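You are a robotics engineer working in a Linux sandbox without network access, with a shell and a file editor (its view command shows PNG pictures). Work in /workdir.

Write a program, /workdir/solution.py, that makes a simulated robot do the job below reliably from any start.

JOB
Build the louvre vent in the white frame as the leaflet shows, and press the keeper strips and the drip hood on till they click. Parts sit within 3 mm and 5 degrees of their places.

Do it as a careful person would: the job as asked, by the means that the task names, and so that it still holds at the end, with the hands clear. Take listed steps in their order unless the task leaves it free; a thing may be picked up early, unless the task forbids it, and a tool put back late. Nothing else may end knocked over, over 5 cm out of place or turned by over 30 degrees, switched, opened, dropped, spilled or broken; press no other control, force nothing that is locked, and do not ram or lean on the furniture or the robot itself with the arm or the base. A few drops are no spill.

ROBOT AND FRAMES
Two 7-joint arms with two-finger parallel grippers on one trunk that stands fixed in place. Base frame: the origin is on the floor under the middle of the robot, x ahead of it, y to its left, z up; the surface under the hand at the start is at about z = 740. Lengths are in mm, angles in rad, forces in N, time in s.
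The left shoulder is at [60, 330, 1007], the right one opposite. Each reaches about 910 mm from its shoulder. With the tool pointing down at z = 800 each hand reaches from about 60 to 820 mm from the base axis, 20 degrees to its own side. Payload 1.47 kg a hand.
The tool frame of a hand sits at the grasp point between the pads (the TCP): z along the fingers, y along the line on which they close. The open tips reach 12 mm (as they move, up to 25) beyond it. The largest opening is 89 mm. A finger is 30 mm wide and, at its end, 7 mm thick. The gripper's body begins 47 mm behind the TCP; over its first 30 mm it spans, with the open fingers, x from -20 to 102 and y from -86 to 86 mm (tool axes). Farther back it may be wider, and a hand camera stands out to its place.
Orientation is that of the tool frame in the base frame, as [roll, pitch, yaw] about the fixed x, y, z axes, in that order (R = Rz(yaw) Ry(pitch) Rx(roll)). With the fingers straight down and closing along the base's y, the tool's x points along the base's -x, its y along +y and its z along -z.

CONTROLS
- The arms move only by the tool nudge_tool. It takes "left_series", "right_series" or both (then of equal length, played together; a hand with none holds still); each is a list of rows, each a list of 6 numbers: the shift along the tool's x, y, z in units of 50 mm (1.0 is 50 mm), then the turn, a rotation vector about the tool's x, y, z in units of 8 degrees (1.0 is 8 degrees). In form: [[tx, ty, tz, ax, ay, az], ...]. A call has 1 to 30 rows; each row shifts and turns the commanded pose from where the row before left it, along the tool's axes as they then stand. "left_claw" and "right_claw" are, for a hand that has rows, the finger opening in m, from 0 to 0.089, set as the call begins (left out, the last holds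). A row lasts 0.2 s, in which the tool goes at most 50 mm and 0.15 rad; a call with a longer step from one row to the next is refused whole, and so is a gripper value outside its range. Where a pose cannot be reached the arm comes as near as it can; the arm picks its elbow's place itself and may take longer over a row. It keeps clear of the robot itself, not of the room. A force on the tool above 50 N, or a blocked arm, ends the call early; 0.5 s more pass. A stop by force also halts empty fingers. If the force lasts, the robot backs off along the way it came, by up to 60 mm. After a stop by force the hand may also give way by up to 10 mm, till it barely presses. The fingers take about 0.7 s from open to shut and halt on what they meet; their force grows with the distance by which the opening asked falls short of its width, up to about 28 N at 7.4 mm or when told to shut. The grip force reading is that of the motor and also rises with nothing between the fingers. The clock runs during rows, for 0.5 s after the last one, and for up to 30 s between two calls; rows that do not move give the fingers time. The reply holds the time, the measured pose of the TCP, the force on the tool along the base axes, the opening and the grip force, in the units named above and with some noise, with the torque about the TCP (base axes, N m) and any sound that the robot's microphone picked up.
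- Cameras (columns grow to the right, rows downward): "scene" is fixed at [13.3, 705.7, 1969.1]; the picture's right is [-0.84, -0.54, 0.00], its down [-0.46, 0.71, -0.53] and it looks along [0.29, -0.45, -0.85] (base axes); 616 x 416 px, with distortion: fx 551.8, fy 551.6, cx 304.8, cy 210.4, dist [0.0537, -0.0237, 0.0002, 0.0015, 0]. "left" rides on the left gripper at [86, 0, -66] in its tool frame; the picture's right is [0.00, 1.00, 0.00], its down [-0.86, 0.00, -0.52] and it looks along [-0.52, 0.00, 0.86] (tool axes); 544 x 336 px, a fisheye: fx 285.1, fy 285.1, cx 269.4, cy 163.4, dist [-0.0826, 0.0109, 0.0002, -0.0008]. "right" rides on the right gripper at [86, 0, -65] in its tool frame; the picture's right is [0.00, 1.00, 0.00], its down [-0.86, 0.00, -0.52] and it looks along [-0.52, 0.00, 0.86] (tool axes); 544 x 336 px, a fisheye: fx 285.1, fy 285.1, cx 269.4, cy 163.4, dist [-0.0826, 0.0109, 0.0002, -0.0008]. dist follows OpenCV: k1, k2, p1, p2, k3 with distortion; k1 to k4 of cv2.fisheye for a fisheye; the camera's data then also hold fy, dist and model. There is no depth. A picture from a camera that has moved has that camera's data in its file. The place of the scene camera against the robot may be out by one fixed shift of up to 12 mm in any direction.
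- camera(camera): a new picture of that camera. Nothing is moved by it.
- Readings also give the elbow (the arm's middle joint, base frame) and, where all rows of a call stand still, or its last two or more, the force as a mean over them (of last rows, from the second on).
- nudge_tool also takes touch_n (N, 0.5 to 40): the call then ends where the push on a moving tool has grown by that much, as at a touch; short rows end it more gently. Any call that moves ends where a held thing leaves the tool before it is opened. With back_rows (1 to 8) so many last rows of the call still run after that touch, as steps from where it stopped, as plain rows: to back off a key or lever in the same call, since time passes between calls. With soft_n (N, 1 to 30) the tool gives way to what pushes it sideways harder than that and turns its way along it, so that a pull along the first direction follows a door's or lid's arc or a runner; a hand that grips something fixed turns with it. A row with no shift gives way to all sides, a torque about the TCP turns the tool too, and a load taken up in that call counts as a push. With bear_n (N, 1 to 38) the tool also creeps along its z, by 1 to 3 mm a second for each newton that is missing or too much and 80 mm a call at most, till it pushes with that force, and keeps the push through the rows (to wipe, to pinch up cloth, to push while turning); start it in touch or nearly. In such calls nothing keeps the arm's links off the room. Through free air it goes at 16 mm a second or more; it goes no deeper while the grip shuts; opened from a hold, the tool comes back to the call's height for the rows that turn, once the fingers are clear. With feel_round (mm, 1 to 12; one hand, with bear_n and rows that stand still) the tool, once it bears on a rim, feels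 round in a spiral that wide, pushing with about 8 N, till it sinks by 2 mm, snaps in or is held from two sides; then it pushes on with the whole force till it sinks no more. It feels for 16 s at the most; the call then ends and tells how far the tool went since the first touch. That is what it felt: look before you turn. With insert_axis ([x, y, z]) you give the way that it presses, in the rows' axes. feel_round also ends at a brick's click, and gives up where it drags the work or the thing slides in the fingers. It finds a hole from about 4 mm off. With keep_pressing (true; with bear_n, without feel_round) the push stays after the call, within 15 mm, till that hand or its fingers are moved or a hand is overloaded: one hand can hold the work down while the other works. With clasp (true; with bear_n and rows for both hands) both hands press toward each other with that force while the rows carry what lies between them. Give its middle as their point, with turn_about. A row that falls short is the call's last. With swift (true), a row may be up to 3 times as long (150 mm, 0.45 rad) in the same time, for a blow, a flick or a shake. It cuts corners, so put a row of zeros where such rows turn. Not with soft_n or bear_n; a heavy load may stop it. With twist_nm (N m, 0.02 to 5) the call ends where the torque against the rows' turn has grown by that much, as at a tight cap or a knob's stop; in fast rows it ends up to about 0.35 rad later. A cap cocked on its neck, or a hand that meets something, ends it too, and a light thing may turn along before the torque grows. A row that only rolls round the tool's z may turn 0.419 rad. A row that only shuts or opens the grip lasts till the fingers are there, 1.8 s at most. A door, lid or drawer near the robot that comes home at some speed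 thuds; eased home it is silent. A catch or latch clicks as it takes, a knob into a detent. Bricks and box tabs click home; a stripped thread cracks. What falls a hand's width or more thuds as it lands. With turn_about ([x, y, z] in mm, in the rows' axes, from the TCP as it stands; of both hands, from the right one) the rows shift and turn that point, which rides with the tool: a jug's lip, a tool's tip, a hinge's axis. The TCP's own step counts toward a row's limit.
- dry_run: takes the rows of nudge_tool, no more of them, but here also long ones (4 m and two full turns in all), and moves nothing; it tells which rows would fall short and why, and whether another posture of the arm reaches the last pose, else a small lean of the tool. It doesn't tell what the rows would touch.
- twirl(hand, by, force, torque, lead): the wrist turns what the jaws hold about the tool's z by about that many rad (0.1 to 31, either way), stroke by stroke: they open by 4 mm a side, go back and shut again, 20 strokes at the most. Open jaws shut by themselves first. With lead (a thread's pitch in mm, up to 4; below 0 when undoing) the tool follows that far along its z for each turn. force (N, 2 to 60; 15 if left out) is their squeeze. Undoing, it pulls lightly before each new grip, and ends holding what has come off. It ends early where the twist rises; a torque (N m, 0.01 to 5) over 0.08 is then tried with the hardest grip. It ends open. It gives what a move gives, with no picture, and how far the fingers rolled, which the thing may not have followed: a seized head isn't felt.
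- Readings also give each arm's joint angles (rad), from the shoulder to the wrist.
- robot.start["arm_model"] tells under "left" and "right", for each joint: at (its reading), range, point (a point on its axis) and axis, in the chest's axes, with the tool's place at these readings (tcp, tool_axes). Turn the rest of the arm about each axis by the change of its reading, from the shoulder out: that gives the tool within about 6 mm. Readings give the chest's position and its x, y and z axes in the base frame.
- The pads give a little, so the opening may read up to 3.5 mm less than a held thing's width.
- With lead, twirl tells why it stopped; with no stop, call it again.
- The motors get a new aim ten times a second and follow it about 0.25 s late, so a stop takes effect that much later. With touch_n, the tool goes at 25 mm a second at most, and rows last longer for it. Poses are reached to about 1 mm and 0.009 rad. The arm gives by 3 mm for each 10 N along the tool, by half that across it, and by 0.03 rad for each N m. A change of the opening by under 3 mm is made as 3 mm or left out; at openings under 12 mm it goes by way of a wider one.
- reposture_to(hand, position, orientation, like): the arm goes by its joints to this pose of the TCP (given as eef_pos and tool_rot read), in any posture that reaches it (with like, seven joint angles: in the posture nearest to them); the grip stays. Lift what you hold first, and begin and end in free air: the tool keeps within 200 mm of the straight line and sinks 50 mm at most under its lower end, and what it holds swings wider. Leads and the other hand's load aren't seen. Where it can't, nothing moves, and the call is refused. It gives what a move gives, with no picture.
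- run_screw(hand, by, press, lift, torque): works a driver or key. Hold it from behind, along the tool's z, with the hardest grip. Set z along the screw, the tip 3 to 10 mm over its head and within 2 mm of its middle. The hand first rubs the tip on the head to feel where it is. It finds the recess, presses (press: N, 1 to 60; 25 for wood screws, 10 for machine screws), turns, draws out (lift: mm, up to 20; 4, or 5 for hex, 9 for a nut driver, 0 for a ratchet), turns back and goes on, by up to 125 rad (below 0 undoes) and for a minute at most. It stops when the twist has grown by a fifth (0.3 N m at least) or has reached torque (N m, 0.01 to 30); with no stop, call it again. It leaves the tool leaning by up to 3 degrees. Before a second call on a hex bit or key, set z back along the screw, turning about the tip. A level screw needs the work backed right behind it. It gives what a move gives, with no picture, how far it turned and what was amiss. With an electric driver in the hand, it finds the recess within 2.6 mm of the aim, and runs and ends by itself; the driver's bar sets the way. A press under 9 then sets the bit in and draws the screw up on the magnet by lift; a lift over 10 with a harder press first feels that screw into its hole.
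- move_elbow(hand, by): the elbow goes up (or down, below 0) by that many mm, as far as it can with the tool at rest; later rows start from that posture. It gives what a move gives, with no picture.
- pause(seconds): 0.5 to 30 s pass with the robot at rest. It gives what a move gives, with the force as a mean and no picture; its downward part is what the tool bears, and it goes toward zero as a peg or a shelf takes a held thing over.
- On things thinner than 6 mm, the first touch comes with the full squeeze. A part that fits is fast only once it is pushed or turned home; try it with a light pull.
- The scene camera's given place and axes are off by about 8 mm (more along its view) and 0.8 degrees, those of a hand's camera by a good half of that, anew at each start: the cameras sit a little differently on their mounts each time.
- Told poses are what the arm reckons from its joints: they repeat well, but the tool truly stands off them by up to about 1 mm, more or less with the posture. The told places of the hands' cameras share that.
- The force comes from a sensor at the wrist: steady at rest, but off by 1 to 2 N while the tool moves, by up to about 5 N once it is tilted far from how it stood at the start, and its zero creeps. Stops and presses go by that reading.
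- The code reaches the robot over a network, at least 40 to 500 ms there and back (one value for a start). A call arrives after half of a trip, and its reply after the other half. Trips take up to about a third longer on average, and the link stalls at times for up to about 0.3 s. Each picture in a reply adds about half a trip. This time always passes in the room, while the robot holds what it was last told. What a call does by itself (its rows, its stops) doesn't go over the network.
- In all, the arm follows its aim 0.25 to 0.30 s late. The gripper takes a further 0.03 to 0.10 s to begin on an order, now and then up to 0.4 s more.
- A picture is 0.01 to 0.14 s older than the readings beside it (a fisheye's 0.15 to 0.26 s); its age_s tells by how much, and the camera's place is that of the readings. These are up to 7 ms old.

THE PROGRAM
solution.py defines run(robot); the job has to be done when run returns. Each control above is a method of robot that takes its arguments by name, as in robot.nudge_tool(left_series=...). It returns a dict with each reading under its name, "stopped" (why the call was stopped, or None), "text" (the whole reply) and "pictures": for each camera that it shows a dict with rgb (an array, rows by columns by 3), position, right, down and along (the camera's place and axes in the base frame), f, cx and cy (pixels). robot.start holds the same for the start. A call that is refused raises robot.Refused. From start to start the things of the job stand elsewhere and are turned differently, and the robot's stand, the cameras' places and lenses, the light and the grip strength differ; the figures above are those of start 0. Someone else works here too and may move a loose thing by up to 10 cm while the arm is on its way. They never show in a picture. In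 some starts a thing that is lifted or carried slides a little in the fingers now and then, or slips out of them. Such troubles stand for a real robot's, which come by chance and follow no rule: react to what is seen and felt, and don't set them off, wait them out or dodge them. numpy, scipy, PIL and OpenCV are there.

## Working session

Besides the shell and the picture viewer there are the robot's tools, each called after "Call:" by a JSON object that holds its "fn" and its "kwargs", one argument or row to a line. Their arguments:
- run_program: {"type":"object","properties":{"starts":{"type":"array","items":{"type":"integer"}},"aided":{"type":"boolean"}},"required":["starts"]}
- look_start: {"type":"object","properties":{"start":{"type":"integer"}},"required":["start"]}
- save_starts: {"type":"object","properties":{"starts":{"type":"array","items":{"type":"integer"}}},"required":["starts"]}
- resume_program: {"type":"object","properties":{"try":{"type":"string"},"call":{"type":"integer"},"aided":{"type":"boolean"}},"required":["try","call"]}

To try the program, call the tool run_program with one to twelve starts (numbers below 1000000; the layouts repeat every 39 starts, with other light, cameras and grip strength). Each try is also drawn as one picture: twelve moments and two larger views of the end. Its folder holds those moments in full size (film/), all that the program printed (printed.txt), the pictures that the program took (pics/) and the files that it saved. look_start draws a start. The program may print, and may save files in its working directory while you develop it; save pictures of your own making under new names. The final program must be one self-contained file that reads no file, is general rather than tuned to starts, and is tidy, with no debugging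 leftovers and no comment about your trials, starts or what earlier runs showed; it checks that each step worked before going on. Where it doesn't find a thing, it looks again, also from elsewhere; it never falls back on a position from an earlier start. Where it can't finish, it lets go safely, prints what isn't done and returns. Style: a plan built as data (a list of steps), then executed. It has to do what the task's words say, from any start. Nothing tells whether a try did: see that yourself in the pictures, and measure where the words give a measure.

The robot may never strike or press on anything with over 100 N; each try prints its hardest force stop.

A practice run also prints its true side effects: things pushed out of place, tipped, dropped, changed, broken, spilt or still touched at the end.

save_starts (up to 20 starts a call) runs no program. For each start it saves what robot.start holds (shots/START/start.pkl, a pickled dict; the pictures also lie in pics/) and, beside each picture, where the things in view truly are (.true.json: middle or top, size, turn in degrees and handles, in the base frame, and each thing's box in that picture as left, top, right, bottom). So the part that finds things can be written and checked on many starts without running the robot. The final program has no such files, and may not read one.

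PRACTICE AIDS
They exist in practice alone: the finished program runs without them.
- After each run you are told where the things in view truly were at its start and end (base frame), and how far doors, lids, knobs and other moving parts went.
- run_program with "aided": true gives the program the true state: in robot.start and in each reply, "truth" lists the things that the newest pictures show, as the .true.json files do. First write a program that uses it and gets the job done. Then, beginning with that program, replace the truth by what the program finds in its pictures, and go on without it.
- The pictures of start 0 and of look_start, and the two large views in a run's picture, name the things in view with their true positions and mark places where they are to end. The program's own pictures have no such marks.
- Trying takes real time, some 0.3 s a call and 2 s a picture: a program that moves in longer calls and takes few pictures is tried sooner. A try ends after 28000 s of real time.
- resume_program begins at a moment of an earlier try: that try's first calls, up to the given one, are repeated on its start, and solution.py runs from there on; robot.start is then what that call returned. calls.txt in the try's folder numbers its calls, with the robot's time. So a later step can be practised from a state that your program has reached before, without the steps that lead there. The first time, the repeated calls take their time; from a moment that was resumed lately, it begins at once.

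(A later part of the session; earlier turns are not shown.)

```bash
cd /workdir && cat src/g_job.py
```

```text
# ---------------------------------------------------------------- building

@dataclass
class Carry:
    hand: Hand
    grasp: Grasp
    variant: np.ndarray = None  # how the part is turned on its way into its seat, if it goes there
    track: tuple = ()           # else the poses through which it goes to a spot where it is taken anew
    onward: 'Carry' = None      # and how it goes on, if the other hand takes it over there


BACKED = shift(z=-75)
PLAY_IN_HAND = {COMB: (1, 0.3, 3, 0.4, 2, 0.4), HOOD: (0.05, 1.5, 3, 5, 2, 0.5)}  # shifts and turns, in the part's axes


def handiest(costs):
    """Of the holds whose costs are given, the three cheapest of each hand."""
    ranked = sorted(costs, key=lambda hold: (hold[0].side, costs[hold]))
    return [hold for _, holds in itertools.groupby(ranked, lambda hold: hold[0]) for hold in list(holds)[:3]]


class Builder(Bench):
    """Picks the parts up and builds them in."""

    def __init__(self, robot):
        super().__init__(robot)
        self.in_hand, self.hand_at_frame = None, None

    @property
    def clicks(self):
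        return sum(hand.clicks for hand in self.hands)

    def course(self, grasp, kind, poses):
        """The tool poses that hold a part in the given poses, after one in free air over the first."""
        tools = [pose @ grasp.tool for pose in poses]
        return [self.raised(grasp.opening, kind and Thing(kind, inv(grasp.tool)), tools[0]), *tools]

    def cost(self, hand, grasp, part, poses):
        """How awkward it is to hold the part in a series of poses; infinite where it cannot be done."""
        above, *_, tool = self.course(grasp, part.kind, poses)
        strain = hand.effort(above, tool)
        if strain > 8:
            return math.inf
        room = clearance(hand_shape(grasp.opening), tool, [self.top, *self.obstacles(part)])
        if room < 0.3 or clearance(hand_shape(grasp.opening), above, self.fixed) < 12:
            return math.inf
        return strain + max(0, 3 - room)

    def holds(self, part, grasps):
        """The cost of each hand and grasp that can take the part where it is."""
        costs = {(hand, grasp): grasp.cost + self.cost(hand, grasp, part, [grasp.taking(part)])
                 for hand in self.hands for grasp in grasps}
        return {hold: cost for hold, cost in costs.items() if cost < math.inf}

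    def way_in(self, step, variant):
        return [self.frame.pose @ step.seat @ variant @ shift(z=height) for height in step.way]

    def seating(self, hold, part, step):
        """The cost of leading the part into its seat with this hold, and the variant that is best for that."""
        costs = [40 * math.sqrt(1 - variant[2, 2]) + self.cost(*hold, part, self.way_in(step, variant))
                 for variant in step.variants]
        return min(costs), step.variants[np.argmin(costs)]

    def relays(self, part, picks, ends):
        """Yields cost and carry for the ways to set a part down at a spot from which it can go to its seat."""
        firsts, seconds = handiest(picks), handiest(ends)
        for x, y, angle in itertools.product(range(-90, 211, 60), (-330, -260, -190, 190, 260, 330), range(0, 360, 30)):
            spot = self.frame.pose @ shift(x, y) @ turn('z', angle)
            if clearance(part.kind.hull, spot, self.obstacles(part)) > 40:
                onward = min((ends[hold] + self.cost(*hold, part, [spot]) for hold in seconds), default=math.inf)
                for hold in firsts if onward < math.inf else ():
                    yield onward + picks[hold] + self.cost(*hold, part, [spot]), Carry(*hold, track=(spot,))

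    def tracks(self, part, ends):
        """Yields cost and track for the ways to slide a part over the table's edge, or at least nearer to it."""
        for y in (-320, -285, -355):
            corners = [shift(*(self.frame.pose @ shift(x, y) - part.pose)[:3, 3]) @ part.pose for x in (90, 180)]
            if norm((corners[0] - part.pose)[:3, 3]) > 80:
                yield 40, (corners[0],)
            for angle in (0, 180):
                end = self.top.pose @ shift(20, y) @ turn('z', angle)
                onward = min((cost + self.cost(*hold, part, [end]) for hold, cost in ends.items()), default=math.inf)
                yield from ((onward, track) for track in [(end,), *[(corner, end) for corner in corners]])

    def slides(self, part, ends):
        """Yields cost and carry for the free tracks along which a hand can slide the part."""
        firsts = self.holds(part, SLIDING)
        for cost, track in self.tracks(part, ends):
            poses = [pose for a, b in zip((part.pose, *track), track) for pose in between(a, b, 25, 15)[1:]]
            rooms = [clearance(part.kind.hull, pose, self.obstacles(part)) for pose in poses]
            for hand, grasp in handiest(firsts) if cost < math.inf and min(rooms) > 3 else ():
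                tools = [pose @ grasp.tool for pose in (part.pose, *poses[::-3][::-1])]
                effort = hand.follow(tools)[1].min(initial=math.inf) * len(tools) / 3 + 30 / min(rooms)
                yield cost + grasp.cost + effort + sum(self.cost(hand, grasp, part, [pose]) for pose in track), \
                    Carry(hand, grasp, track=track)

    def meetings(self, part, giving, taking):
        """Yields cost and pose of the part for the ways in which two hands can hold it, each from its own side."""
        give, take = giving[1].tool, taking[1].tool
        aligned = np.eye(4)
        aligned[:3, :3] = Rotation.align_vectors([0, giving[0].outward, 0],
                                                 ((give - take) @ [0, 0, -150, 1])[:3])[0].as_matrix()
        for angle in range(0, 360, 30):
            place = shift(self.top.pose[0, 3] + 130, 0, self.table + 250) @ turn('y', angle)
            pose = place @ aligned @ shift(*-(give + take)[:3, 3] / 2)
            tools = [(hand, pose @ grasp.tool @ back) for hand, grasp in (giving, taking) for back in (np.eye(4), BACKED)]
            strain = sum(hand.effort(tool) for hand, tool in tools) / 2
            if strain < 12 and all(self.height(WIDE_OPEN, None, tool) > AIR for _, tool in tools) \
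                    and all(clearance(hand_shape(WIDE_OPEN), tool, self.fixed) > 30 for _, tool in tools):
                yield strain, pose

    def handovers(self, part, step, picks, ends):
        """Yields cost and carry for the ways to pass the part to the other hand, which takes it to its seat."""
        def roomy(pair):
            (giver, give), (taker, take) = pair
            other = [Thing(obstacle(hand_shape(give.opening)), give.tool)]
            return giver is not taker and all(clearance(hand_shape(take.opening), take.tool @ shift(z=-back), other) > 12
                                              for back in (0, 25, 50))

        pairs = sorted(itertools.product(picks, ends), key=lambda pair: picks[pair[0]] + ends[pair[1]])
        for giving, taking in itertools.islice(filter(roomy, pairs), 50):
            onward = Carry(*taking, self.seating(taking, part, step)[1])
            for strain, pose in self.meetings(part, giving, taking):
                yield picks[giving] + strain + ends[taking], Carry(*giving, track=(pose,), onward=onward)

    def turns(self, part):
        """Yields cost and carry for the ways to turn a far part on the spot, so that a leaning hand can take it."""
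        for (hand, grasp), cost in self.holds(part, TURNING).items():
            if clearance(part.kind.hull, grasp.taking(part), self.obstacles(part)) > 3:
                yield cost, Carry(hand, grasp, track=(grasp.taking(part),))

    def choices(self, part, step):
        """Yields groups of costs and carries: first those that lead straight into the seat, then the roundabout."""
        picks = self.holds(part, GRASPS[part.kind])
        seatings = {hold: self.seating(hold, part, step) for hold in picks}
        yield [(picks[hold] + cost, Carry(*hold, variant)) for hold, (cost, variant) in seatings.items()]
        ends = {hold: self.seating(hold, part, step)[0] + hold[1].cost
                for hold in itertools.product(self.hands, GRASPS[part.kind])}
        ends = {hold: cost for hold, cost in ends.items() if cost < math.inf}
        picks.update(self.holds(part, MAKESHIFT[part.kind]))
        if part.kind is not SLAT and part.pose[2, 2] > 0.7:
            yield self.slides(part, ends) if part.kind is HOOD else self.relays(part, picks, ends)
        yield self.handovers(part, step, picks, ends)
        if part.kind is KEEPER and not part.astray:
            yield self.turns(part)

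    def plan_carry(self, part, step):
        """The best way to take the part on toward its seat, or None if it is out of reach."""
        for options in self.choices(part, step):
            cost, carry = min(options, key=lambda option: option[0], default=(math.inf, None))
            if cost < math.inf:
                return carry
        return None

    def look_across(self, hand, course):
        """Takes a picture from the start of a course with the last joint a quarter turn off, to see a part's side."""
        turned = [joints - np.eye(7)[6] * math.copysign(math.pi / 2, joints[6]) * s
                  for joints in hand.ranked_postures(course, hand.joints) for s in (1, -1)]
        self.swing_to(hand, [joints for joints in turned if abs(joints[6]) < JOINT_HIGH[6]], WIDE_OPEN)
        return hand.shoot()

    def look_over(self, part, carry):
        """Pictures of the part from close by, if possible by the hand that is to take it."""
        self.park(but=carry.hand)
        with contextlib.suppress(Trouble):
            return [self.look_across(carry.hand, self.course(carry.grasp, part.kind, [carry.grasp.taking(part)]))]
        return self.look(part.pose[:3, 3], 2, 240)

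    def confirm(self, part, shots):
        """Corrects the part's pose from close by; tells whether it is there at all.

        Unless the part has been moved, its heading is better known from the many earlier pictures.
        """
        shape, others, trials = part.kind.shape, self.things(part), []
        for across, angle in ((0, 0), (5, 0), (-5, 0), (10, 0), (-10, 0), (0, 6), (0, -6)):
            rough = fit_on_plane(shots, shape, part.pose @ slide((0, across, 0, angle)), others, (5, 3, 1.5))[0]
            trials.append(fit_on_plane(shots, shape, slid_along(shots, shape, rough, others), others, (2, 1, 0.7)))
        new_pose, new_fit = max(trials, key=lambda trial: trial[1].support)
        pose, fit = fit_on_plane(shots, shape, part.pose, others, (2, 1.5, 1, 1), (3, 3, 1, 0.005))
        if new_fit.support > fit.support + (0 if norm(difference(pose, new_pose)) > 3 else 0.15):
            pose, fit = new_pose, new_fit
        if fit.support > 0.52:
            part.pose = pose
        return fit.support > 0.52

    def candidates(self, kind):
        """Yields the known parts of a kind, the surest first, then those that a search of the whole table turns up."""
        yield from sorted([part for part in self.loose if part.kind is kind], key=lambda part: -part.merit)
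        for part in search(kind, 2, self.scan(2, 300), self.table_area(), self.table, self.things())[:2]:
            self.leave(part, part.pose, astray=True)
            yield part

    def sight(self, part, step):
        """Makes sure of where the part is; gives the carry for it, or None if it is not to be had."""
        for _ in range(4):
            sought = part.astray
            if sought and not self.find_again(part):
                return None
            carry, before = self.plan_carry(part, step), part.pose
            if sought and (carry is None or part.astray):
                return carry
            trusted = sought and part.merit >= SURE
            if carry is None or not (self.confirm(part, self.look_over(part, carry)) or trusted):
                part.astray = True
            elif norm(difference(before, part.pose)) < 6 \
                    and self.cost(carry.hand, carry.grasp, part, [carry.grasp.taking(part)]) < math.inf:
                return carry
        return None

    def approach(self, step):
        """Gives a part for the step that has just been seen in its place, and the carry for it."""
        for part in self.candidates(step.kind):
            carry = self.sight(part, step)
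            if carry:
                return part, carry
            part.merit = 0
        raise Trouble(f'no {step.kind.name} is to be found within reach')

    def leave(self, part, pose, astray=False):
        """Notes where a part has been left; it is the next of its kind to be taken."""
        part.pose, part.merit, part.astray = pose, SURE, astray
        if part not in self.loose:
            self.loose.append(part)

    @staticmethod
    def descend(hand, goal, stride=5.0):
        """Moves toward the goal for as long as it gets on; gives the distance that is left."""
        left = math.inf
        while True:
            touched = hand.move(goal, stride, touch=4)
            before, left = left, norm(difference(hand.pose, goal)[:3])
            if not touched or left > before - 1:
                return left

    @staticmethod
    def is_gripped(hand, grasp):
        return max(1.2, grasp.width - 3.5) < hand.gap < grasp.width + 2.5 and hand.reading('grip_force') > 6

    def check_grip(self, hand, grasp):
        if not self.is_gripped(hand, grasp):
            raise Trouble('the part is not in the fingers')

    def close_on(self, part, hand, grasp, tool, deeper=0):
        """Takes the open fingers to the tool pose, or till they touch a little deeper, and closes them."""
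        if self.descend(hand, tool @ shift(z=deeper)) > 4 + deeper:
            part.astray = True
            raise Trouble(f'something keeps the hand from the {part.kind.name}')
        hand.grip(grasp.closing)
        hand.load = Thing(part.kind, motion(difference(hand.pose, tool) * [1, 0, 1, 0, 1, 0]) @ inv(grasp.tool))

    def pick_up(self, part, hand, grasp):
        """Comes down on the part along its gripped faces, and lifts it the same way."""
        above, tool = self.course(grasp, part.kind, [grasp.taking(part)])
        across = (part.pose @ grasp.tool)[:3, 1]
        up, room = unit([0, 0, 1] - across[2] * across), self.height(grasp.opening, None, tool)
        self.travel(hand, [above, tool], grasp.opening)
        hand.move(shift(*55 * up) @ tool, stride=25)
        self.close_on(part, hand, grasp, tool, 2 * (0 < room < 2))
        part.home, self.in_hand = part.home if part.astray else part.pose, (part, hand, grasp)
        self.loose.remove(part)
        self.check_grip(hand, grasp)
        hand.move(shift(*25 * up) @ tool, stride=8)
        hand.move(shift(50 * (room < 0)) @ shift(*55 * up) @ tool, stride=12)
        hand.move(self.raised(hand.gap, hand.load, hand.aim), stride=20)
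        self.check_grip(hand, grasp)

    def sight_load(self, giver, taker, take):
        """Where the part that one hand holds is, as the other hand sees it from two sides."""
        course = [giver.pose @ giver.load.pose @ take.tool @ back for back in (BACKED, np.eye(4))]
        shots = []
        with contextlib.suppress(Trouble):
            shots.append(self.look_across(taker, course))
        self.swing_to(taker, taker.ranked_postures(course, taker.joints), WIDE_OPEN)
        shots.append(taker.shoot())
        blockers = [Thing(obstacle(hand_shape(round(giver.gap))), giver.pose)]
        trials = [Thing(giver.load.kind, giver.pose @ shift(z=slid) @ turn('y', angle) @ giver.load.pose)
                  for slid in (0, 5) for angle in (0, 4, -4, 8, -8)]
        supports = [fit_in_space(shots, trial, blockers, (8, 5, 3, 2, 1, 0.7), FREELY).support for trial in trials]
        if max(supports) < 0.45:
            raise Trouble(f'the {giver.load.kind.name} is not as expected in the fingers')
        return trials[np.argmax(supports)].pose

    def hand_over(self, meeting, taker, take):
        """The other hand takes the part over in the air."""
        part, giver, give = self.in_hand
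        self.travel(giver, [meeting @ give.tool, meeting @ give.tool @ BACKED])
        self.check_grip(giver, give)
        tool = self.sight_load(giver, taker, take) @ take.tool
        try:
            taker.move(tool @ BACKED, opening=take.opening, still=3)
            taker.move(tool @ shift(z=-45), stride=10, still=2)
            self.close_on(part, taker, take, tool)
            self.check_grip(taker, take)
        except Trouble:
            self.release(taker, take)
            taker.move(tool @ BACKED, stride=10)
            raise
        self.in_hand = part, taker, take
        part.pose = part.pose if part.home is None else part.home
        self.release(giver, give)
        giver.move(giver.aim @ BACKED, stride=10)
        self.check_grip(taker, take)

    def slide(self, part, hand, grasp, track):
        """Pinches the part with the finger tips on the table, and slides it along the track as far as it goes."""
        poses = [pose for a, b in zip((grasp.taking(part), *track), track) for pose in between(a, b, 80, 30)]
        above, tool, *onward = self.course(grasp, None, poses)
        self.travel(hand, [above, tool, *onward], grasp.opening)
        self.descend(hand, shift(z=3) @ tool)
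        hand.move(shift(z=-5) @ tool, stride=1, touch=3)
        height = (hand.pose - tool)[2, 3]
        if height > 2:
            raise Trouble(f'something keeps the hand from the {part.kind.name}')
        hand.move(shift(z=height - 1.5) @ tool)
        hand.grip(grasp.closing)
        with contextlib.suppress(Trouble):
            for pose in track:
                if hand.move(shift(z=height - 1) @ pose @ grasp.tool, stride=5, touch=20):
                    break
        reached = hand.pose @ inv(grasp.tool)
        self.leave(part, self.on_table(reached))
        hand.grip(grasp.opening)

    def release(self, hand, grasp):
        hand.grip(grasp.opening)
        hand.load = None
        if self.in_hand and self.in_hand[1] is hand:
            self.in_hand = None

    def set_down(self, spot, astray=False):
        part, hand, grasp = self.in_hand
        self.travel(hand, self.course(grasp, part.kind, [spot]))
        self.check_grip(hand, grasp)
        self.descend(hand, spot @ shift(z=-1) @ inv(hand.load.pose), 3)
        self.release(hand, grasp)
        self.leave(part, spot, astray)

    @staticmethod
    def measure(hand):
        """Corrects from a picture how the load sits in the hand."""
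        shot, load = hand.shoot(), hand.load
        starts = [load.pose @ shift(z=-slid) for slid in (0, 4, 8, 12, 16)]
        fits = [fit_edges([shot], load.kind.shape, lambda values, _: inv(hand.mount) @ start @ motion(values),
                          PLAY_IN_HAND[load.kind], (6, 4, 2, 1, 0.7)) for start in starts]
        best = np.argmax([fit.support for fit in fits])
        load.pose = starts[best] @ motion(fits[best].values)

    def lead_in(self, hand, way, step):
        """Leads the load along its way. Gives None if it got in, else the torque about its cross axis."""
        tools = [pose @ inv(hand.load.pose) for pose in way]
        hand.move(shift(z=8) @ tools[0], stride=10, still=2)
        aims = [hand.correct(tool) for tool in tools]
        self.descend(hand, aims[0], 4)
        free, clicks = hand.feel(), hand.clicks
        for aim in aims[1:]:
            left = self.descend(hand, aim, 2.5)
            torque = (hand.feel() - free)[1] @ way[0][:3, 1]
            if left > step.slack or (abs(torque) > 200 and aim is not aims[-1]):
                return torque
        if step.push:
            hand.bear(np.array([0, 0, -step.push]), free[0])
        return torque if step.push and hand.clicks == clicks and left > 2 else None

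    def build_in(self, step, variant):
        part, hand, grasp = self.in_hand
        self.travel(hand, self.course(grasp, part.kind, self.way_in(step, variant)))
        above, along = hand.aim, 0.0
        for across in (0, 0, 0.8, -0.8, 1.6, -1.6):
            self.check_grip(hand, grasp)
            if part.kind in PLAY_IN_HAND:
                self.measure(hand)
            way = [pose @ shift(along, across) for pose in self.way_in(step, variant)]
            try:
                torque = self.lead_in(hand, way, step)
            except Trouble:
                if self.is_gripped(hand, grasp):
                    raise
                break  # it has slipped from the fingers, perhaps into its seat
            if torque is None:
                break
            along += 0.7 * np.sign(torque) * (abs(torque) > 100)
            hand.move(way[0] @ inv(hand.load.pose), stride=5)
            hand.move(above, stride=10)
        else:
            raise Trouble(f'the {part.kind.name} does not go in')
        self.release(hand, grasp)
        self.leave(part, way[-1] @ shift(z=-step.way[-1]) @ inv(variant))
        hand.move(way[-1] @ shift(z=35) @ inv(way[-1]) @ hand.aim, stride=8)

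    def stroke(self, part, start, end, push=0):
        """Moves shut finger tips from start through end till they touch, and pushes on with so many N.

        Gives how far short of the end they stay.
        """
        costs = {(hand, tips): tips.cost + self.cost(hand, tips, part, [start, end]) + 3 * (hand is not self.hand_at_frame)
                 for hand in self.hands for tips in FINGER_TIPS}
        hand, tips = min(costs, key=costs.get)
        if costs[hand, tips] == math.inf:
            raise Trouble(f'the finger tips cannot get at the {part.kind.name}')
        direction = unit(end[:3, 3] - start[:3, 3])
        self.travel(hand, self.course(tips, None, [start, end]), 0)
        hand.move(start @ tips.tool, stride=12, still=2)
        free = hand.reading('ft_force')
        if hand.move(shift(*direction * 10) @ end @ tips.tool, stride=2, touch=5) and push:
            hand.bear(direction * push, free)
        short = direction @ (end @ tips.tool - hand.pose)[:3, 3]
        hand.move(start @ tips.tool, stride=10)
        return short

    def press(self, part, spot, push=0):
        """Presses on a spot of the part; gives how much higher than in its seat the part is there."""
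        height = self.stroke(part, part.pose @ spot @ shift(z=22), part.pose @ spot, push)
        if height < -2.5:
            part.astray = True
            raise Trouble(f'the {part.kind.name} has been lost')
        return height

    def settle(self, part, step, clicks):
        """Presses the part home, if need be after sweeping a raised end off a wall; tells whether it is seated."""
        for _ in range(3 if step.sweep is not None else 1):
            for along in step.presses:
                if self.clicks == clicks:
                    self.press(part, shift(along) @ step.top, step.firmness)
            height = self.press(part, step.top)
            if height < 2.5 and (not step.presses or self.clicks > clicks):
                return True
            for end in (1, -1) if step.sweep is not None else ():
                self.stroke(part, *[part.pose @ shift(end * along) @ step.sweep for along in (125, 95)])
        self.leave(part, part.pose @ shift(z=height), astray=part.kind is SLAT)
        return False

    def attempt(self, step):
        for _ in range(5):
            part, carry = self.approach(step)
            if carry.grasp in SLIDING + TURNING:
                self.slide(part, carry.hand, carry.grasp, carry.track)
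                continue
            self.pick_up(part, carry.hand, carry.grasp)
            if carry.onward:
                self.hand_over(carry.track[-1], carry.onward.hand, carry.onward.grasp)
                carry = carry.onward
            if not carry.track:
                break
            self.set_down(carry.track[-1])
        else:
            raise Trouble(f'the {part.kind.name} cannot be brought to the frame')
        clicks, self.hand_at_frame = self.clicks, carry.hand
        self.build_in(step, carry.variant)
        if not self.settle(part, step, clicks):
            raise Trouble(f'the {part.kind.name} is not in its seat')
        self.loose.remove(part)
        self.fixed.append(part)

    def let_go(self):
        """Puts back what a hand still holds, or else down where it is, and notes where it was left."""
        if self.in_hand is not None:
            part, hand, grasp = self.in_hand
            with contextlib.suppress(Trouble):
                self.check_grip(hand, grasp)
                return self.set_down(grasp.taking(part), part.astray)
            with contextlib.suppress(Trouble):
                self.check_grip(hand, grasp)
                self.descend(hand, shift(z=-self.height(hand.gap, hand.load, hand.aim)) @ hand.aim)
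            self.leave(part, hand.pose @ hand.load.pose, astray=True)
            self.release(hand, grasp)

    def carry_out(self, step):
        for attempts_left in reversed(range(8)):
            try:
                return self.attempt(step)
            except Trouble:
                self.let_go()
                if not attempts_left:
                    raise


def run(robot):
    builder, steps = Builder(robot), list(PLAN)
    try:
        builder.survey({kind: sum(step.kind is kind for step in steps) for kind in (SCREEN, COMB, KEEPER, HOOD, SLAT)})
        while steps:
            builder.carry_out(steps[0])
            steps.pop(0)
        print('The louvre vent is built.')
    except (Trouble, robot.Refused) as trouble:
        print(f'Stopped: {trouble}. Not done: ' + '; '.join(step.task for step in steps))
    with contextlib.suppress(Trouble, robot.Refused):
        builder.park()
```

```bash
cd /workdir && cat tmp/p2.py && echo ------- && cat tmp/p1.py && echo ------- && cat dev/dbg.py && echo ------- && cat dev/falls.py && ls runs | tail -20
```

```text
os_env=__import__('os').environ; os_env['PARTS']='[a-g]_'
exec(open('tmp/dr.py').read())
class R: start=pickle.load(open('/workdir/shots/0/start.pkl','rb'))
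def G(g):
    z=g.tool[:3,2]; return '(%d %d %d|%d,%d)'%tuple(round(v) for v in (*g.tool[:3,3],math.degrees(math.asin(-z[0])),math.degrees(math.atan2(z[1],-z[2]))))
for s in map(int,sys.argv[1:]):
    first=[x for x in rec(f'046_start{s}',['look_over'])][0].loose; FIRST=lambda sh:first
    for name,shots,tr in drops(s):
        f=f'tmp/fall_{name}.pkl'; k=shots[0].focus.kind
        pose,good=pickle.load(open(f,'rb'))
        if not good: continue
        others,racks=context(shots); b=Builder(R); b.fixed=list(shots[0].fixed); b.frame=b.fixed[0]; b.top=Thing(TABLE_TOP,b.frame.pose@shift(-199))
        part=Thing(k,pose,astray=pose[2,2]<0.9999); b.loose=[*shots[0].loose,part]; b.racks=dict(enumerate(racks))
        st=[p for p in PLAN if p.kind is k][0]; t=time.time(); c=b.plan_carry(part,st)
        o='NONE' if c is None else c.hand.side+G(c.grasp)+(' relay' if c.track and not c.onward else '')
        if c and c.onward:
            M=c.track[0]; o+=' > '+G(c.onward.grasp)+' z: %s %s'%((M@c.grasp.tool)[:3,2],(M@c.onward.grasp.tool)[:3,2])+' strain %.1f %.1f'%(c.hand.effort(M@c.grasp.tool),c.onward.hand.effort(M@c.onward.grasp.tool))
        print(name,k.name[:6],part.middle().round(),'tilt %.0f pitch %.0f'%(math.degrees(math.acos(np.clip(pose[2,2],-1,1))),math.degrees(math.asin(pose[2,0]))),'%.1fs'%(time.time()-t),o,flush=True)
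-------
exec(open('/workdir/tmp/common.py').read().replace('[abc]_','[a-g]_'))
class R:
    start=pickle.load(open('/workdir/shots/0/start.pkl','rb'))
def G(g):
    z = g.tool[:3, 2]; return '(%d,%d|%d,%d)' % tuple(round(v) for v in (g.tool[0, 3], g.tool[2,3], math.degrees(math.asin(-z[0])), math.degrees(math.asin(-z[1]))))
def setup(s):
    b=Builder(R); F=truth(s,FRAME)[0]; b.frame=Thing(FRAME,F); b.fixed=[b.frame]; b.top=Thing(TABLE_TOP,F@shift(-199))
    L=[t for t in lay[s] if t['name']=='leaflet']
    if L: b.fixed.append(Thing(LEAFLET,shift(*L[0]['centre'][:2],740)@turn('z',L[0]['yaw'])@shift(0,-96.5)))
    for k in (SCREEN,COMB,KEEPER,HOOD,SLAT): b.loose+=[Thing(k,p) for p in truth(s,k)]
    b.racks={p:Thing(RACKS[p.kind],p.pose@shift(z=740-p.pose[2,3])) for p in b.loose if p.pose[2,3]>742}
    return b,F
#MAIN
KS=os.environ.get('K','ibwdl')
for s in (map(int,sys.argv[1:]) if len(sys.argv)>1 else range(39)):
    b,F=setup(s); out=[]; t=time.time()
    for st in PLAN:
        part=[p for p in b.loose if p.kind is st.kind][0]; o=st.kind.name[0]
        if st.kind.name[0] in KS or 'K' not in os.environ:
            try:
                for i in range(4):
                    c=b.plan_carry(part,st); o+=c.hand.side[0].upper()+G(c.grasp)+('TIP' if c.grasp.upset[2,2]<0.999 else '')
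                    if not c.track: o+='' if c.variant[2,2]>0.9999 else 'LEAN%.0f'%math.degrees(math.acos(c.variant[2,2])); break
                    part.pose=c.track[-1]; o+='TW' if c.grasp in TURNING else ''; o+=''.join('>%d,%d|%d'%(*(p-F)[:2,3],heading(p)) for p in c.track)+' '
            except Trouble as e: o+=' FAIL'
            if st.kind is not SLAT or 'FAIL' in o or '>' in o: out.append(o)
        b.loose.remove(part); part.pose=F@st.seat; b.fixed.append(part)
    print(s,'%.0fs'%(time.time()-t),' '.join(out),flush=True)
-------


# ---- debugging suffix
import pickle, time, traceback
np.set_printoptions(precision=2, suppress=True, linewidth=200)
LOG = open('log.txt', 'w', buffering=1); REC = []; CTX = {'tag': '', 'n': 0, 'b': None}
def log(*a): print('%3d' % CTX['n'], *a, file=LOG)
def wrap(owner, name, after=None, before=None):
    raw = owner.__dict__[name] if isinstance(owner, type) else owner[name]
    static = isinstance(raw, staticmethod); f = raw.__func__ if static else raw
    def g(*a, **k):
        old = CTX['tag']; CTX['tag'] = name if name not in ('call', 'shoot', 'feel', 'move', 'swing_to') else old
        if before: before(*a, **k)
        t = time.process_time()
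        try: r = f(*a, **k)
        except Trouble as e:
            if not getattr(e, 'seen', 0): log('   TROUBLE in', name, e); e.seen = 1
            raise
        finally: CTX['tag'] = old
        CTX['dt'] = time.process_time() - t
        if after: after(r, *a, **k)
        return r
    if isinstance(owner, type): setattr(owner, name, staticmethod(g) if static else g)
    else: owner[name] = g
def P(p): return '(%.1f %.1f %.1f|%.1f)' % (*p[:3, 3], heading(p))
def _call(r, h, control, **k):
    CTX['n'] += 1
    if h.reading('grip_force') > 10: CTX['gap'] = h.gap
    for l in h.readings['text'].split('\n'):
        if 'heard' in l: log('   ', l, 'F', h.reading('ft_force'))
    if r and "row's line" not in r: log('    STOP', r)
wrap(Hand, 'call', _call)
def _shoot(s, h):
    CTX['n'] += 1; b = CTX['b']
    REC.append(dict(joints=h.joints, leverage=s.leverage, side=h.side, tool=s.tool, gap=h.gap, mount=h.mount, cal=h.calibrated, tag=CTX['tag'], n=CTX['n'],
                    pic=dict(rgb=s.rgb.astype(np.uint8), f=s.focal[0], fy=s.focal[1], cx=s.centre[0], cy=s.centre[1], dist=list(s.lens[3::-1])),
                    load=h.load and (h.load.kind.name, h.load.pose), fixed=[(t.kind.name, t.pose) for t in b.fixed], loose=[(t.kind.name, t.pose) for t in b.loose], focus=CTX.get('focus')))
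wrap(Hand, 'shoot', _shoot)
_fit = fit_edges
def fit_edges(*a, **k):
    r = _fit(*a, **k); CTX['fits'] = (CTX.get('fits', []) + [r])[-16:]; return r
def focus(part): CTX['focus'] = (part.kind.name, part.pose)
wrap(Builder, '__init__', lambda r, b, robot: CTX.update(b=b))
wrap(globals(), 'calibrate', lambda r, *a: log('calibrate', r is not None and P(r), 'sup', np.array([f.support for f in CTX['fits'][-7:]]), *[h.offsets for h in a[0]], '%.0fs' % CTX['dt']))
wrap(globals(), 'search', lambda r, kind, n, shots, *a: log('search', kind.name, len(shots), '%.1fs' % CTX['dt'], ' '.join('%.2f%s' % (t.merit, P(t.pose)) for t in r[:n + 1])))
wrap(Builder, 'attempt', None, lambda b, step: log('==', step.task, 't', b.hands[0].readings['time_s']))
def G(g):
    z = g.tool[:3, 2]; return 'grasp(%.0f %.0f %.0f|lean %.0f %.0f|yaw %.0f)' % (*g.tool[:3, 3], math.degrees(math.asin(-z[0])), math.degrees(math.asin(-z[1])), heading(g.tool))
wrap(Builder, 'plan_carry', lambda c, b, part, step: log(' plan', P(part.pose), None) if c is None else log(' plan', P(part.pose), c.hand.side, G(c.grasp), 'HANDOVER ' + G(c.onward.grasp) if c.onward else ' > '.join(map(P, c.track)) if c.track else 'lean %.0f' % math.degrees(math.acos(min(1, c.variant[2, 2]))), '%.1fs' % CTX['dt']))
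wrap(Builder, 'look_over', None, lambda b, part, c: focus(part))
wrap(Builder, 'confirm', lambda r, b, part, s: log(' confirm', r, difference(CTX['focus'][1], part.pose)[[0, 1, 2, 5]], 'sup', np.array([f.support for f in CTX['fits'][-14::2]]), '%.2f' % CTX['fits'][-1].support, CTX['fits'][-1].count))
wrap(Builder, 'pick_up', lambda r, b, part, h, g: log(' picked gap', h.gap, 'grip', h.reading('grip_force')))
wrap(Builder, 'measure', lambda r, h: log(' measure load', difference(inv(CTX['b'].in_hand[2].tool), h.load.pose), 'sup', np.array([f.support for f in CTX['fits'][-3:]]), 'gap', h.gap))
def _feel(r, h):
    CTX['feels'] = (CTX.get('feels', []) + [r])[-8:]
    if CTX['tag'] == 'lead_in':
        if CTX.get('free') is None: CTX['free'] = r; return
        ax = CTX['way'][0][:3, :3]; d = (r - CTX['free']) @ ax
        log('   at', difference(CTX['way'][-1], h.pose @ h.load.pose)[:3], 'F', d[0], 'M', d[1].round())
wrap(Hand, 'feel', _feel)
wrap(Builder, 'lead_in', lambda r, b, h, way, step: log(' lead_in ->', r, difference(way[-1], h.pose @ h.load.pose)[:3], 'F', h.reading('ft_force')), lambda b, h, way, step: CTX.update(free=None, way=way))
wrap(Builder, 'descend')
_move = Hand.move
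def move(h, *a, **k):
    r = _move(h, *a, **k)
    if CTX['tag'] == 'bear': CTX['bear'].append(h.reading('ft_force').round().astype(int).tolist())
    return r
Hand.move = move
wrap(Hand, 'bear', lambda r, h, p, f: log('   bear', p, len(CTX['bear']), CTX['bear'][-4:]), lambda *a: CTX.update(bear=[]))
wrap(Builder, 'slide', lambda r, b, part, h, g, t: log(' slid to', P(part.pose), 'gap', CTX.get('gap')))
wrap(globals(), 'table_edge', lambda r, shots, f: log('edge', difference(f, r)[0]))
wrap(Builder, 'stroke', lambda r, b, part, s, e, f=0: log('  stroke', f, 'N short %.1f' % r, difference(part.pose, e)[:3]))
for _n in ('set_down', 'let_go', 'build_in', 'approach', 'close_on'): wrap(Builder, _n)
def T(part): return '%s %s tilt %.0f pitch %.0f' % (part.kind.name, part.middle().round(1), math.degrees(math.acos(np.clip(part.pose[2, 2], -1, 1))), math.degrees(math.asin(part.pose[2, 0])))
def truths(b, part):
    nm = {'screen': 'insect screen', 'comb': 'black slat comb', 'slat': 'louvre slat', 'keeper strip': 'white keeper strip', 'drip hood': 'drip hood'}[part.kind.name]
    u = sorted([u for u in b.hands[0].readings.get('truth') or [] if u['name'] == nm], key=lambda u: norm(part.middle() - u['centre']))
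    return ' true %s tilt %s' % (u[0]['centre'], u[0].get('tilt')) if u else ''
wrap(Bench, 'find_again', lambda r, b, part: log(' find_again', r, T(part), 'astray', part.astray, 'merit %.2f' % part.merit, truths(b, part)), lambda b, part: focus(part))
wrap(Hunt, 'finds', lambda r, h, *a: log('  hunt %.0fs' % CTX['dt'], [round(t.merit) for t in r[:6]]))
wrap(Builder, 'sight_load', lambda r, b, g, t, take: log(' sight_load', difference(g.pose @ g.load.pose, r), 'sup', np.array([f.support for f in CTX['fits'][-10:]]), truths(b, Thing(g.load.kind, r)), T(Thing(g.load.kind, r))), lambda b, g, t, take: focus(Thing(g.load.kind, g.pose @ g.load.pose)))
wrap(Builder, 'hand_over', lambda r, b, m, t, take: log(' handed over gap', t.gap, 'load', difference(inv(take.tool), t.load.pose)))
wrap(Builder, 'release', None, lambda b, h, g: CTX['tag'] == 'release' and all(x.load for x in b.hands) and log('   both hold: F', *[x.reading('ft_force') for x in b.hands], 'M', *[x.reading('torque') for x in b.hands], 'gaps', *[x.gap for x in b.hands]))
_routes = Bench.routes
def routes(self, hand, end):
    for i, r in enumerate(_routes(self, hand, end)):
        CTX['detour'] = i; CTX['tries'] = CTX.get('tries', 0) + 1
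        yield r
Bench.routes = routes
wrap(Bench, 'swing_to', lambda r, b, h, p, o=None: CTX['tries'] > 2 and log('    route', CTX['tries'], 'detour', CTX['detour'], h.joints), lambda b, h, p, o=None: CTX.update(tries=0))
_swing = Hand.swing
def swing(self, joints):
    try: _swing(self, joints)
    except self.robot.Refused as e: log('    REFUSED', self.side, self.joints, '->', joints, e); raise
    if abs(self.joints - joints).max() > 0.1: log('    other posture', joints, self.joints)
Hand.swing = swing
_run = run
def run(robot):
    t = time.time()
    try: _run(robot)
    except Exception: traceback.print_exc(file=LOG); raise
    finally:
        log('end: cpu %.0f wall %.0f' % (time.process_time(), time.time() - t)); pickle.dump(REC, open('rec.pkl', 'wb'))
-------

# ---- deliberate drops within the whole job
_attempt, _pick = Builder.attempt, Builder.pick_up
FALL = {}
def attempt(b, step):
    if 'rng' not in FALL:
        r = FALL['rng'] = np.random.default_rng(int(b.frame.pose[0, 3] * 1000))
        FALL['todo'] = {int(r.choice([1, 2])), int(r.integers(3, 6)), int(r.integers(6, 10)), int(r.choice([10, 11]))} | ({12} if r.random() < 0.4 else set()) | ({0} if r.random() < 0.3 else set())
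    FALL['i'] = [k for k, s in enumerate(PLAN) if s is step][0]
    return _attempt(b, step)
def pick_up(b, part, hand, grasp):
    _pick(b, part, hand, grasp)
    if FALL['i'] not in FALL['todo']: return
    FALL['todo'].remove(FALL['i']); r = FALL['rng']
    f = r.choice([0, r.uniform(0, 0.15)]); roll = r.choice([20, -20, 40, -40]) * (1 if part.kind is not SCREEN else 0.3)
    here = hand.aim @ hand.load.pose
    goal = shift(*(b.frame.pose - here)[:2, 3] * f) @ shift(60 * (part.kind is HOOD)) @ here @ turn('z', 40 * f * r.normal()) @ turn('x', roll) @ inv(hand.load.pose)
    hand.move(shift(z=-r.uniform(15, 40)) @ b.raised(hand.gap, hand.load, goal))
    hand.grip(60); log('DROP', part.kind.name, P(hand.pose @ hand.load.pose), 'f %.2f roll %d' % (f, roll))
    raise Trouble('dropped')
Builder.attempt, Builder.pick_up = attempt, pick_up
046_start4
046_start9
047_start158
047_start163
047_start166
047_start167
047_start169
047_start170
047_start171
047_start174
047_start175
047_start188
047_start190
047_start194
048_start21
048_start22
048_start26
048_start3
048_start4
048_start9
```

```bash
cd /workdir && grep -n "DROP\|find_again\|TROUBLE\|None\|STOP" runs/048_start4/log.txt | cut -c1-220 | head -70; echo; grep -n "DROP\|find_again\|TROUBLE\|plan.*None\|STOP" runs/048_start9/log.txt | cut -c1-220 | head -50; ls runs/048_start4 runs/048_start4/film; cat tmp/dr.py
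```

```text
13: 94     STOP stopped in row 4 (right hand): the held thing left the tool; the commanded pose is now the measured one
14: 94    TROUBLE in pick_up the right hand was stopped: stopped in row 4 (right hand): the held thing left the tool; the commanded pose is now the measured one
18:112  find_again True screen [ 452.3 -289.1  748.2] tilt 0 pitch 0 astray False merit 2.00  true [452.0, -289.0, 748.0] tilt 0
24:131  lead_in -> None [-0.32 -0.58 -0.08] F [ 0.  -0.3  1.4]
34:167  lead_in -> None [0.83 0.52 2.48] F [2.1 1.1 0. ]
40:191 DROP comb (480.9 -125.6 808.5|0.3) f 0.00 roll 20
41:191    TROUBLE in attempt dropped
45:209  find_again True comb [ 479.3 -124.8  762.1] tilt 89 pitch 0 astray True merit 2.00  true [479.0, -125.0, 762.0] tilt 90
56:246  lead_in -> None [ 0.24 -0.7   0.92] F [0.1 0.1 1.3]
63:275  lead_in -> None [-0.21 -0.4  10.55] F [-0.6  0.3 -0.6]
73:317  lead_in -> None [-0.89  0.14  0.93] F [-0.4  0.1 -0.9]
79:340 DROP slat (420.5 279.4 820.6|85.8) f 0.09 roll 40
80:340    TROUBLE in attempt dropped
84:358  find_again True slat [407.1 280.3 758. ] tilt 85 pitch 0 astray True merit 2.00  true [409.0, 280.0, 759.0] tilt 90
85:358  plan (388.2 281.6 756.4|85.9) None
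92:375  lead_in -> None [-0.37 -0.31  0.36] F [-0.4 -0.2 -0.9]
99:402  lead_in -> None [-0.29 -0.71  1.02] F [-0.9  0.  -1.3]
107:430  lead_in -> None [0.72 0.27 1.38] F [-0.8 -0.1 -0.9]
113:453 DROP slat (561.5 305.2 822.0|90.2) f 0.00 roll -40
114:453    TROUBLE in attempt dropped
118:471  find_again True slat [596.7 324.3 750.7] tilt 57 pitch -0 astray True merit 2.00  true [596.0, 324.0, 749.0] tilt 116
119:471  plan (580.8 323.3 740.3|-86.6) None
122:486  find_again True slat [407.3 279.6 757.5] tilt 85 pitch -1 astray True merit 2.00  true [409.0, 280.0, 759.0] tilt 90
130:518  lead_in -> None [ 2.05 -0.11  2.69] F [-0.4 -4.7  2.5]
135:544  find_again True slat [596.7 323.8 749.2] tilt 59 pitch -1 astray True merit 2.00  true [596.0, 324.0, 749.0] tilt 116
136:544  plan (580.4 323.1 739.4|-86.4) None
148:598    TROUBLE in swing_to the right hand finds no free way
151:598  find_again True slat [191.6  28.2 763.7] tilt 0 pitch 0 astray False merit 0.19  true [466.0, 36.0, 779.0] tilt 143
156:616  find_again True slat [169.1 203.  763.7] tilt 0 pitch 0 astray False merit 0.16  true [466.0, 36.0, 779.0] tilt 143
178:620    TROUBLE in swing_to the right hand finds no free way
189:624    TROUBLE in swing_to the right hand finds no free way
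201:627    TROUBLE in swing_to the right hand finds no free way
212:632    TROUBLE in swing_to the right hand finds no free way
223:632    TROUBLE in swing_to the right hand finds no free way
234:633    TROUBLE in swing_to the right hand finds no free way
236:633  find_again True slat [-20.8 328.1 763.7] tilt 0 pitch 0 astray False merit 0.56  true [466.0, 36.0, 779.0] tilt 143
251:642    TROUBLE in swing_to the right hand finds no free way
263:646    TROUBLE in swing_to the right hand finds no free way
275:651    TROUBLE in swing_to the right hand finds no free way
286:653    TROUBLE in swing_to the right hand finds no free way
297:653    TROUBLE in swing_to the right hand finds no free way
299:653  find_again False slat [-20.8 328.1 763.7] tilt 0 pitch 0 astray True merit 0.56  true [466.0, 36.0, 779.0] tilt 143
302:668  find_again True slat [  91.  -468.3  763.7] tilt 0 pitch 0 astray False merit 0.13  true [466.0, 36.0, 779.0] tilt 143
307:686  find_again True slat [ -98.2 -318.5  763.7] tilt 0 pitch 0 astray False merit 0.25  true [466.0, 36.0, 779.0] tilt 143
329:693    TROUBLE in swing_to the left hand finds no free way
340:695    TROUBLE in swing_to the left hand finds no free way
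351:695    TROUBLE in swing_to the left hand finds no free way
363:698    TROUBLE in swing_to the left hand finds no free way
374:698    TROUBLE in swing_to the left hand finds no free way
385:701    TROUBLE in swing_to the left hand finds no free way
388:701  find_again True slat [  48.  -566.3  763.7] tilt 0 pitch -0 astray False merit 2.00  true [466.0, 36.0, 779.0] tilt 143
391:710    TROUBLE in pick_up the part is not in the fingers
395:728  find_again True slat [-104.3 -714.3  763.7] tilt 0 pitch 0 astray False merit 0.25  true [466.0, 36.0, 779.0] tilt 143
400:746  find_again True slat [-272.  -663.6  763.7] tilt 0 pitch 0 astray False merit 0.24  true [466.0, 36.0, 779.0] tilt 143
405:764  find_again True slat [-432.6 -668.3  763.7] tilt 0 pitch 0 astray False merit 0.26  true [466.0, 36.0, 779.0] tilt 143
410:782  find_again True slat [-557.2 -763.1  763.7] tilt 0 pitch 0 astray False merit 0.23  true [466.0, 36.0, 779.0] tilt 143
415:801  find_again True slat [596.8 324.  748.1] tilt 59 pitch -1 astray True merit 2.00  true [596.0, 324.0, 749.0] tilt 116
416:801  plan (580.6 323.2 738.3|-86.6) None
420:855  find_again True slat [502.3 509.  812.3] tilt 89 pitch -1 astray True merit 2.00  true [596.0, 324.0, 749.0] tilt 116
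423:860    TROUBLE in pick_up the part is not in the fingers
428:878  find_again True slat [346.4 429.6 763.7] tilt 0 pitch 0 astray False merit 0.22  true [596.0, 324.0, 749.0] tilt 116
439:905  find_again True slat [596.5 324.1 748.7] tilt 60 pitch -0 astray True merit 2.00  true [596.0, 324.0, 749.0] tilt 116
440:905  plan (580.2 323.2 739.1|-86.6) None
443:921  find_again True slat [-763.6 -568.2  763.7] tilt 0 pitch 0 astray False merit 0.29  true [466.0, 36.0, 779.0] tilt 143
445:921    TROUBLE in swing_to the right hand finds no free way
450:936  find_again True slat [-887.  -634.6  763.7] tilt 0 pitch 0 astray False merit 0.43  true [466.0, 36.0, 779.0] tilt 143
451:936  plan (-887.0 -634.6 744.7|90.9) None
452:938     STOP stopped (right hand): the force on the tool passed its limit at 50 N (the readings are from after the stop); the commanded pose is now the measured one
453:938    TROUBLE in swing_to the right hand was stopped: stopped (right hand): the force on the tool passed its limit at 50 N (the readings are from after the stop); the commanded pose is now the measured one
458:989  find_again True slat [ 202.  -100.5  763.7] tilt 0 pitch 0 astray False merit 0.17  true [466.0, 36.0, 779.0] tilt 143

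23:127 DROP comb (706.5 91.8 822.0|-87.5) f 0.00 roll 40
24:127    TROUBLE in attempt dropped
28:145  find_again True comb [704.4 101.  746. ] tilt 90 pitch -0 astray True merit 2.00  true [704.0, 101.0, 746.0] tilt 90
44:200     STOP stopped in row 4 (right hand): the held thing left the tool; the commanded pose is now the measured one
45:200    TROUBLE in pick_up the right hand was stopped: stopped in row 4 (right hand): the held thing left the tool; the commanded pose is now the measured one
50:218  find_again True comb [ 481.4 -228.   767.4] tilt 0 pitch 0 astray False merit 2.00  true [481.0, -228.0, 767.0] tilt 0
64:265 DROP slat (446.8 236.0 811.4|89.6) f 0.07 roll -20
65:265    TROUBLE in attempt dropped
69:283  find_again True slat [455.8 236.7 767.4] tilt 55 pitch 0 astray True merit 2.00  true [455.0, 237.0, 767.0] tilt 58
70:283  plan (440.2 236.6 756.5|90.3) None
71:283  plan (471.3 255.3 745.0|89.9) None
74:298  find_again True slat [456.7 236.6 770.8] tilt 55 pitch 1 astray True merit 2.00  true [455.0, 237.0, 767.0] tilt 58
75:298  plan (441.2 236.7 759.9|89.9) None
111:439 DROP slat (561.8 255.0 812.1|90.0) f 0.00 roll -40
112:439    TROUBLE in attempt dropped
116:457  find_again True slat [588.7 256.3 759. ] tilt 90 pitch -0 astray True merit 2.00  true [586.0, 256.0, 753.0] tilt 119
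118:462    TROUBLE in pick_up the part is not in the fingers
123:480  find_again True slat [585.9 256.3 751.7] tilt 51 pitch 0 astray True merit 2.00  true [586.0, 256.0, 751.0] tilt 125
124:480  plan (600.6 256.2 739.6|89.7) None
127:495  find_again True slat [457.  238.5 769.1] tilt 57 pitch 0 astray True merit 2.00  true [455.0, 238.0, 767.0] tilt 58
129:500    TROUBLE in close_on something keeps the hand from the slat
133:517  find_again True slat [456.9 238.5 769. ] tilt 57 pitch -1 astray True merit 2.00  true [455.0, 239.0, 767.0] tilt 58
135:522    TROUBLE in close_on something keeps the hand from the slat
139:539  find_again True slat [457.  239.2 768.9] tilt 58 pitch -0 astray True merit 2.00  true [455.0, 239.0, 767.0] tilt 58
141:544    TROUBLE in close_on something keeps the hand from the slat
145:561  find_again True slat [456.8 239.8 769.6] tilt 56 pitch -1 astray True merit 2.00  true [455.0, 240.0, 767.0] tilt 58
147:566    TROUBLE in close_on something keeps the hand from the slat
151:583  find_again True slat [457.6 241.1 764. ] tilt 0 pitch 0 astray False merit 2.00  true [449.0, 240.0, 771.0] tilt 31
152:583  plan (457.6 241.1 745.0|89.8) None
155:598  find_again True slat [469.2 255.6 764. ] tilt 0 pitch -0 astray False merit 2.00  true [470.0, 255.0, 764.0] tilt 5
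156:598  plan (469.2 255.6 745.0|89.9) None
159:613  find_again True slat [586.9 256.5 749.9] tilt 53 pitch 0 astray True merit 2.00  true [586.0, 256.0, 751.0] tilt 125
160:613  plan (602.2 256.5 738.6|89.7) None
166:669  find_again True slat [611.5 259.8 757.6] tilt 49 pitch -0 astray True merit 2.00  true [586.0, 256.0, 751.0] tilt 125
168:674    TROUBLE in pick_up the part is not in the fingers
172:693  find_again True slat [469.3 255.6 764. ] tilt 0 pitch 0 astray False merit 0.74  true [470.0, 255.0, 764.0] tilt 5
173:693  plan (469.3 255.6 745.0|89.9) None
174:693  plan (457.6 241.1 745.0|89.8) None
177:708  find_again True slat [449.4 240.5 769.9] tilt 26 pitch 0 astray True merit 2.00  true [449.0, 240.0, 771.0] tilt 31
178:708  plan (440.9 240.5 752.9|-90.3) None
179:708  plan (469.2 255.6 745.0|89.9) None
182:723  find_again True slat [607.  260.9 759.2] tilt 62 pitch 0 astray True merit 2.00  true [586.0, 256.0, 751.0] tilt 125
184:728    TROUBLE in pick_up the part is not in the fingers
runs/048_start4:
calls.txt
film
film.png
log.txt
pics
printed.txt
rec.pkl
solution.py

runs/048_start4/film:
00_0s.png
01_83s.png
02_168s.png
03_379s.png
04_724s.png
05_1115s.png
06_1379s.png
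07_1889s.png
08_2590s.png
09_3353s.png
10_3718s.png
11_4322s.png
import os
exec(open('/workdir/tmp/common.py').read().replace('[abc]_',os.environ.get('PARTS','[a-f]_')))
NM={'screen':'insect screen','comb':'black slat comb','slat':'louvre slat','keeper strip':'white keeper strip','drip hood':'drip hood'}
def drops(s,run='046'):
    S=rec(f'{run}_start{s}'); T=pickle.load(open(f'/workdir/runs/{run}_start{s}/truths.pkl','rb')); out=[]
    for k,t in enumerate(T):
        shots=[x for x in S if x.tag=='drop%d'%k]
        if shots: out.append((f'{s}.{k}',shots,[u for u in t or [] if u['name']==NM[shots[0].focus.kind.name]]))
    return out
def crop(sh,p,things=(),w=330,h=250,sc=1.0):
    im=draw(sh,things,sc); c=(np.array(sh.rgb.shape[1::-1])-sh.project(p))*sc
    x=int(np.clip(c[0]-w/2,0,im.shape[1]-w)); y=int(np.clip(c[1]-h/2,0,im.shape[0]-h)); return im[y:y+h,x:x+w].copy()
def sheet(ims,cols=5):
    ims=ims+[ims[0]*0]*(-len(ims)%cols); cv2.imwrite('/workdir/tmp/a.png',np.vstack([np.hstack(ims[i:i+cols]) for i in range(0,len(ims),cols)])[...,::-1])
def label(im,t): cv2.putText(im,t,(3,14),0,0.5,(255,255,0),1,cv2.LINE_AA); return im
def centre(t): return moved(t.pose,(t.kind.hull.low+t.kind.hull.high)/2)
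def perr(t,tr):
    c=centre(t); u=min(tr,key=lambda u:norm(c-u['centre'])) if tr else None
    if u is None: return np.full(4,999.)
    d=(c-u['centre'])@t.pose[:3,:3]; tilt=math.degrees(math.acos(np.clip(t.pose[2,2],-1,1)))
    return np.r_[d,min(abs(tilt-u['tilt']),abs(180-tilt-u['tilt']) if t.kind is SLAT else 999)]
def context(shots):
    sh=shots[0]; first=[t for t in FIRST(sh) if t.pose[2,3]>742]
    return sh.fixed+sh.loose,[Thing(RACKS[p.kind],p.pose@shift(z=740-p.pose[2,3])) for p in first]
```

```bash
cd /workdir && cat tmp/v2.py && python3 tmp/v2.py 048_start9:283 048_start9:480 048_start4:471 048_start4:358 2>&1 | tail -3
```

```text
exec(open('tmp/dr.py').read())
ims=[]
for a in sys.argv[1:]:
    r,n=a.split(':'); S=[s for s in rec(r,['find_again']) if s.n<=int(n)][-5:]
    print([s.n for s in S])
    p=np.r_[S[0].focus.middle()[:2],755]
    ims+=[label(crop(s,p,[],400,300,1.3),a) for s in S[:4]]
sheet(ims,4)
[468, 471, 474, 477, 480]
[459, 462, 465, 468, 471]
[346, 349, 352, 355, 358]
```

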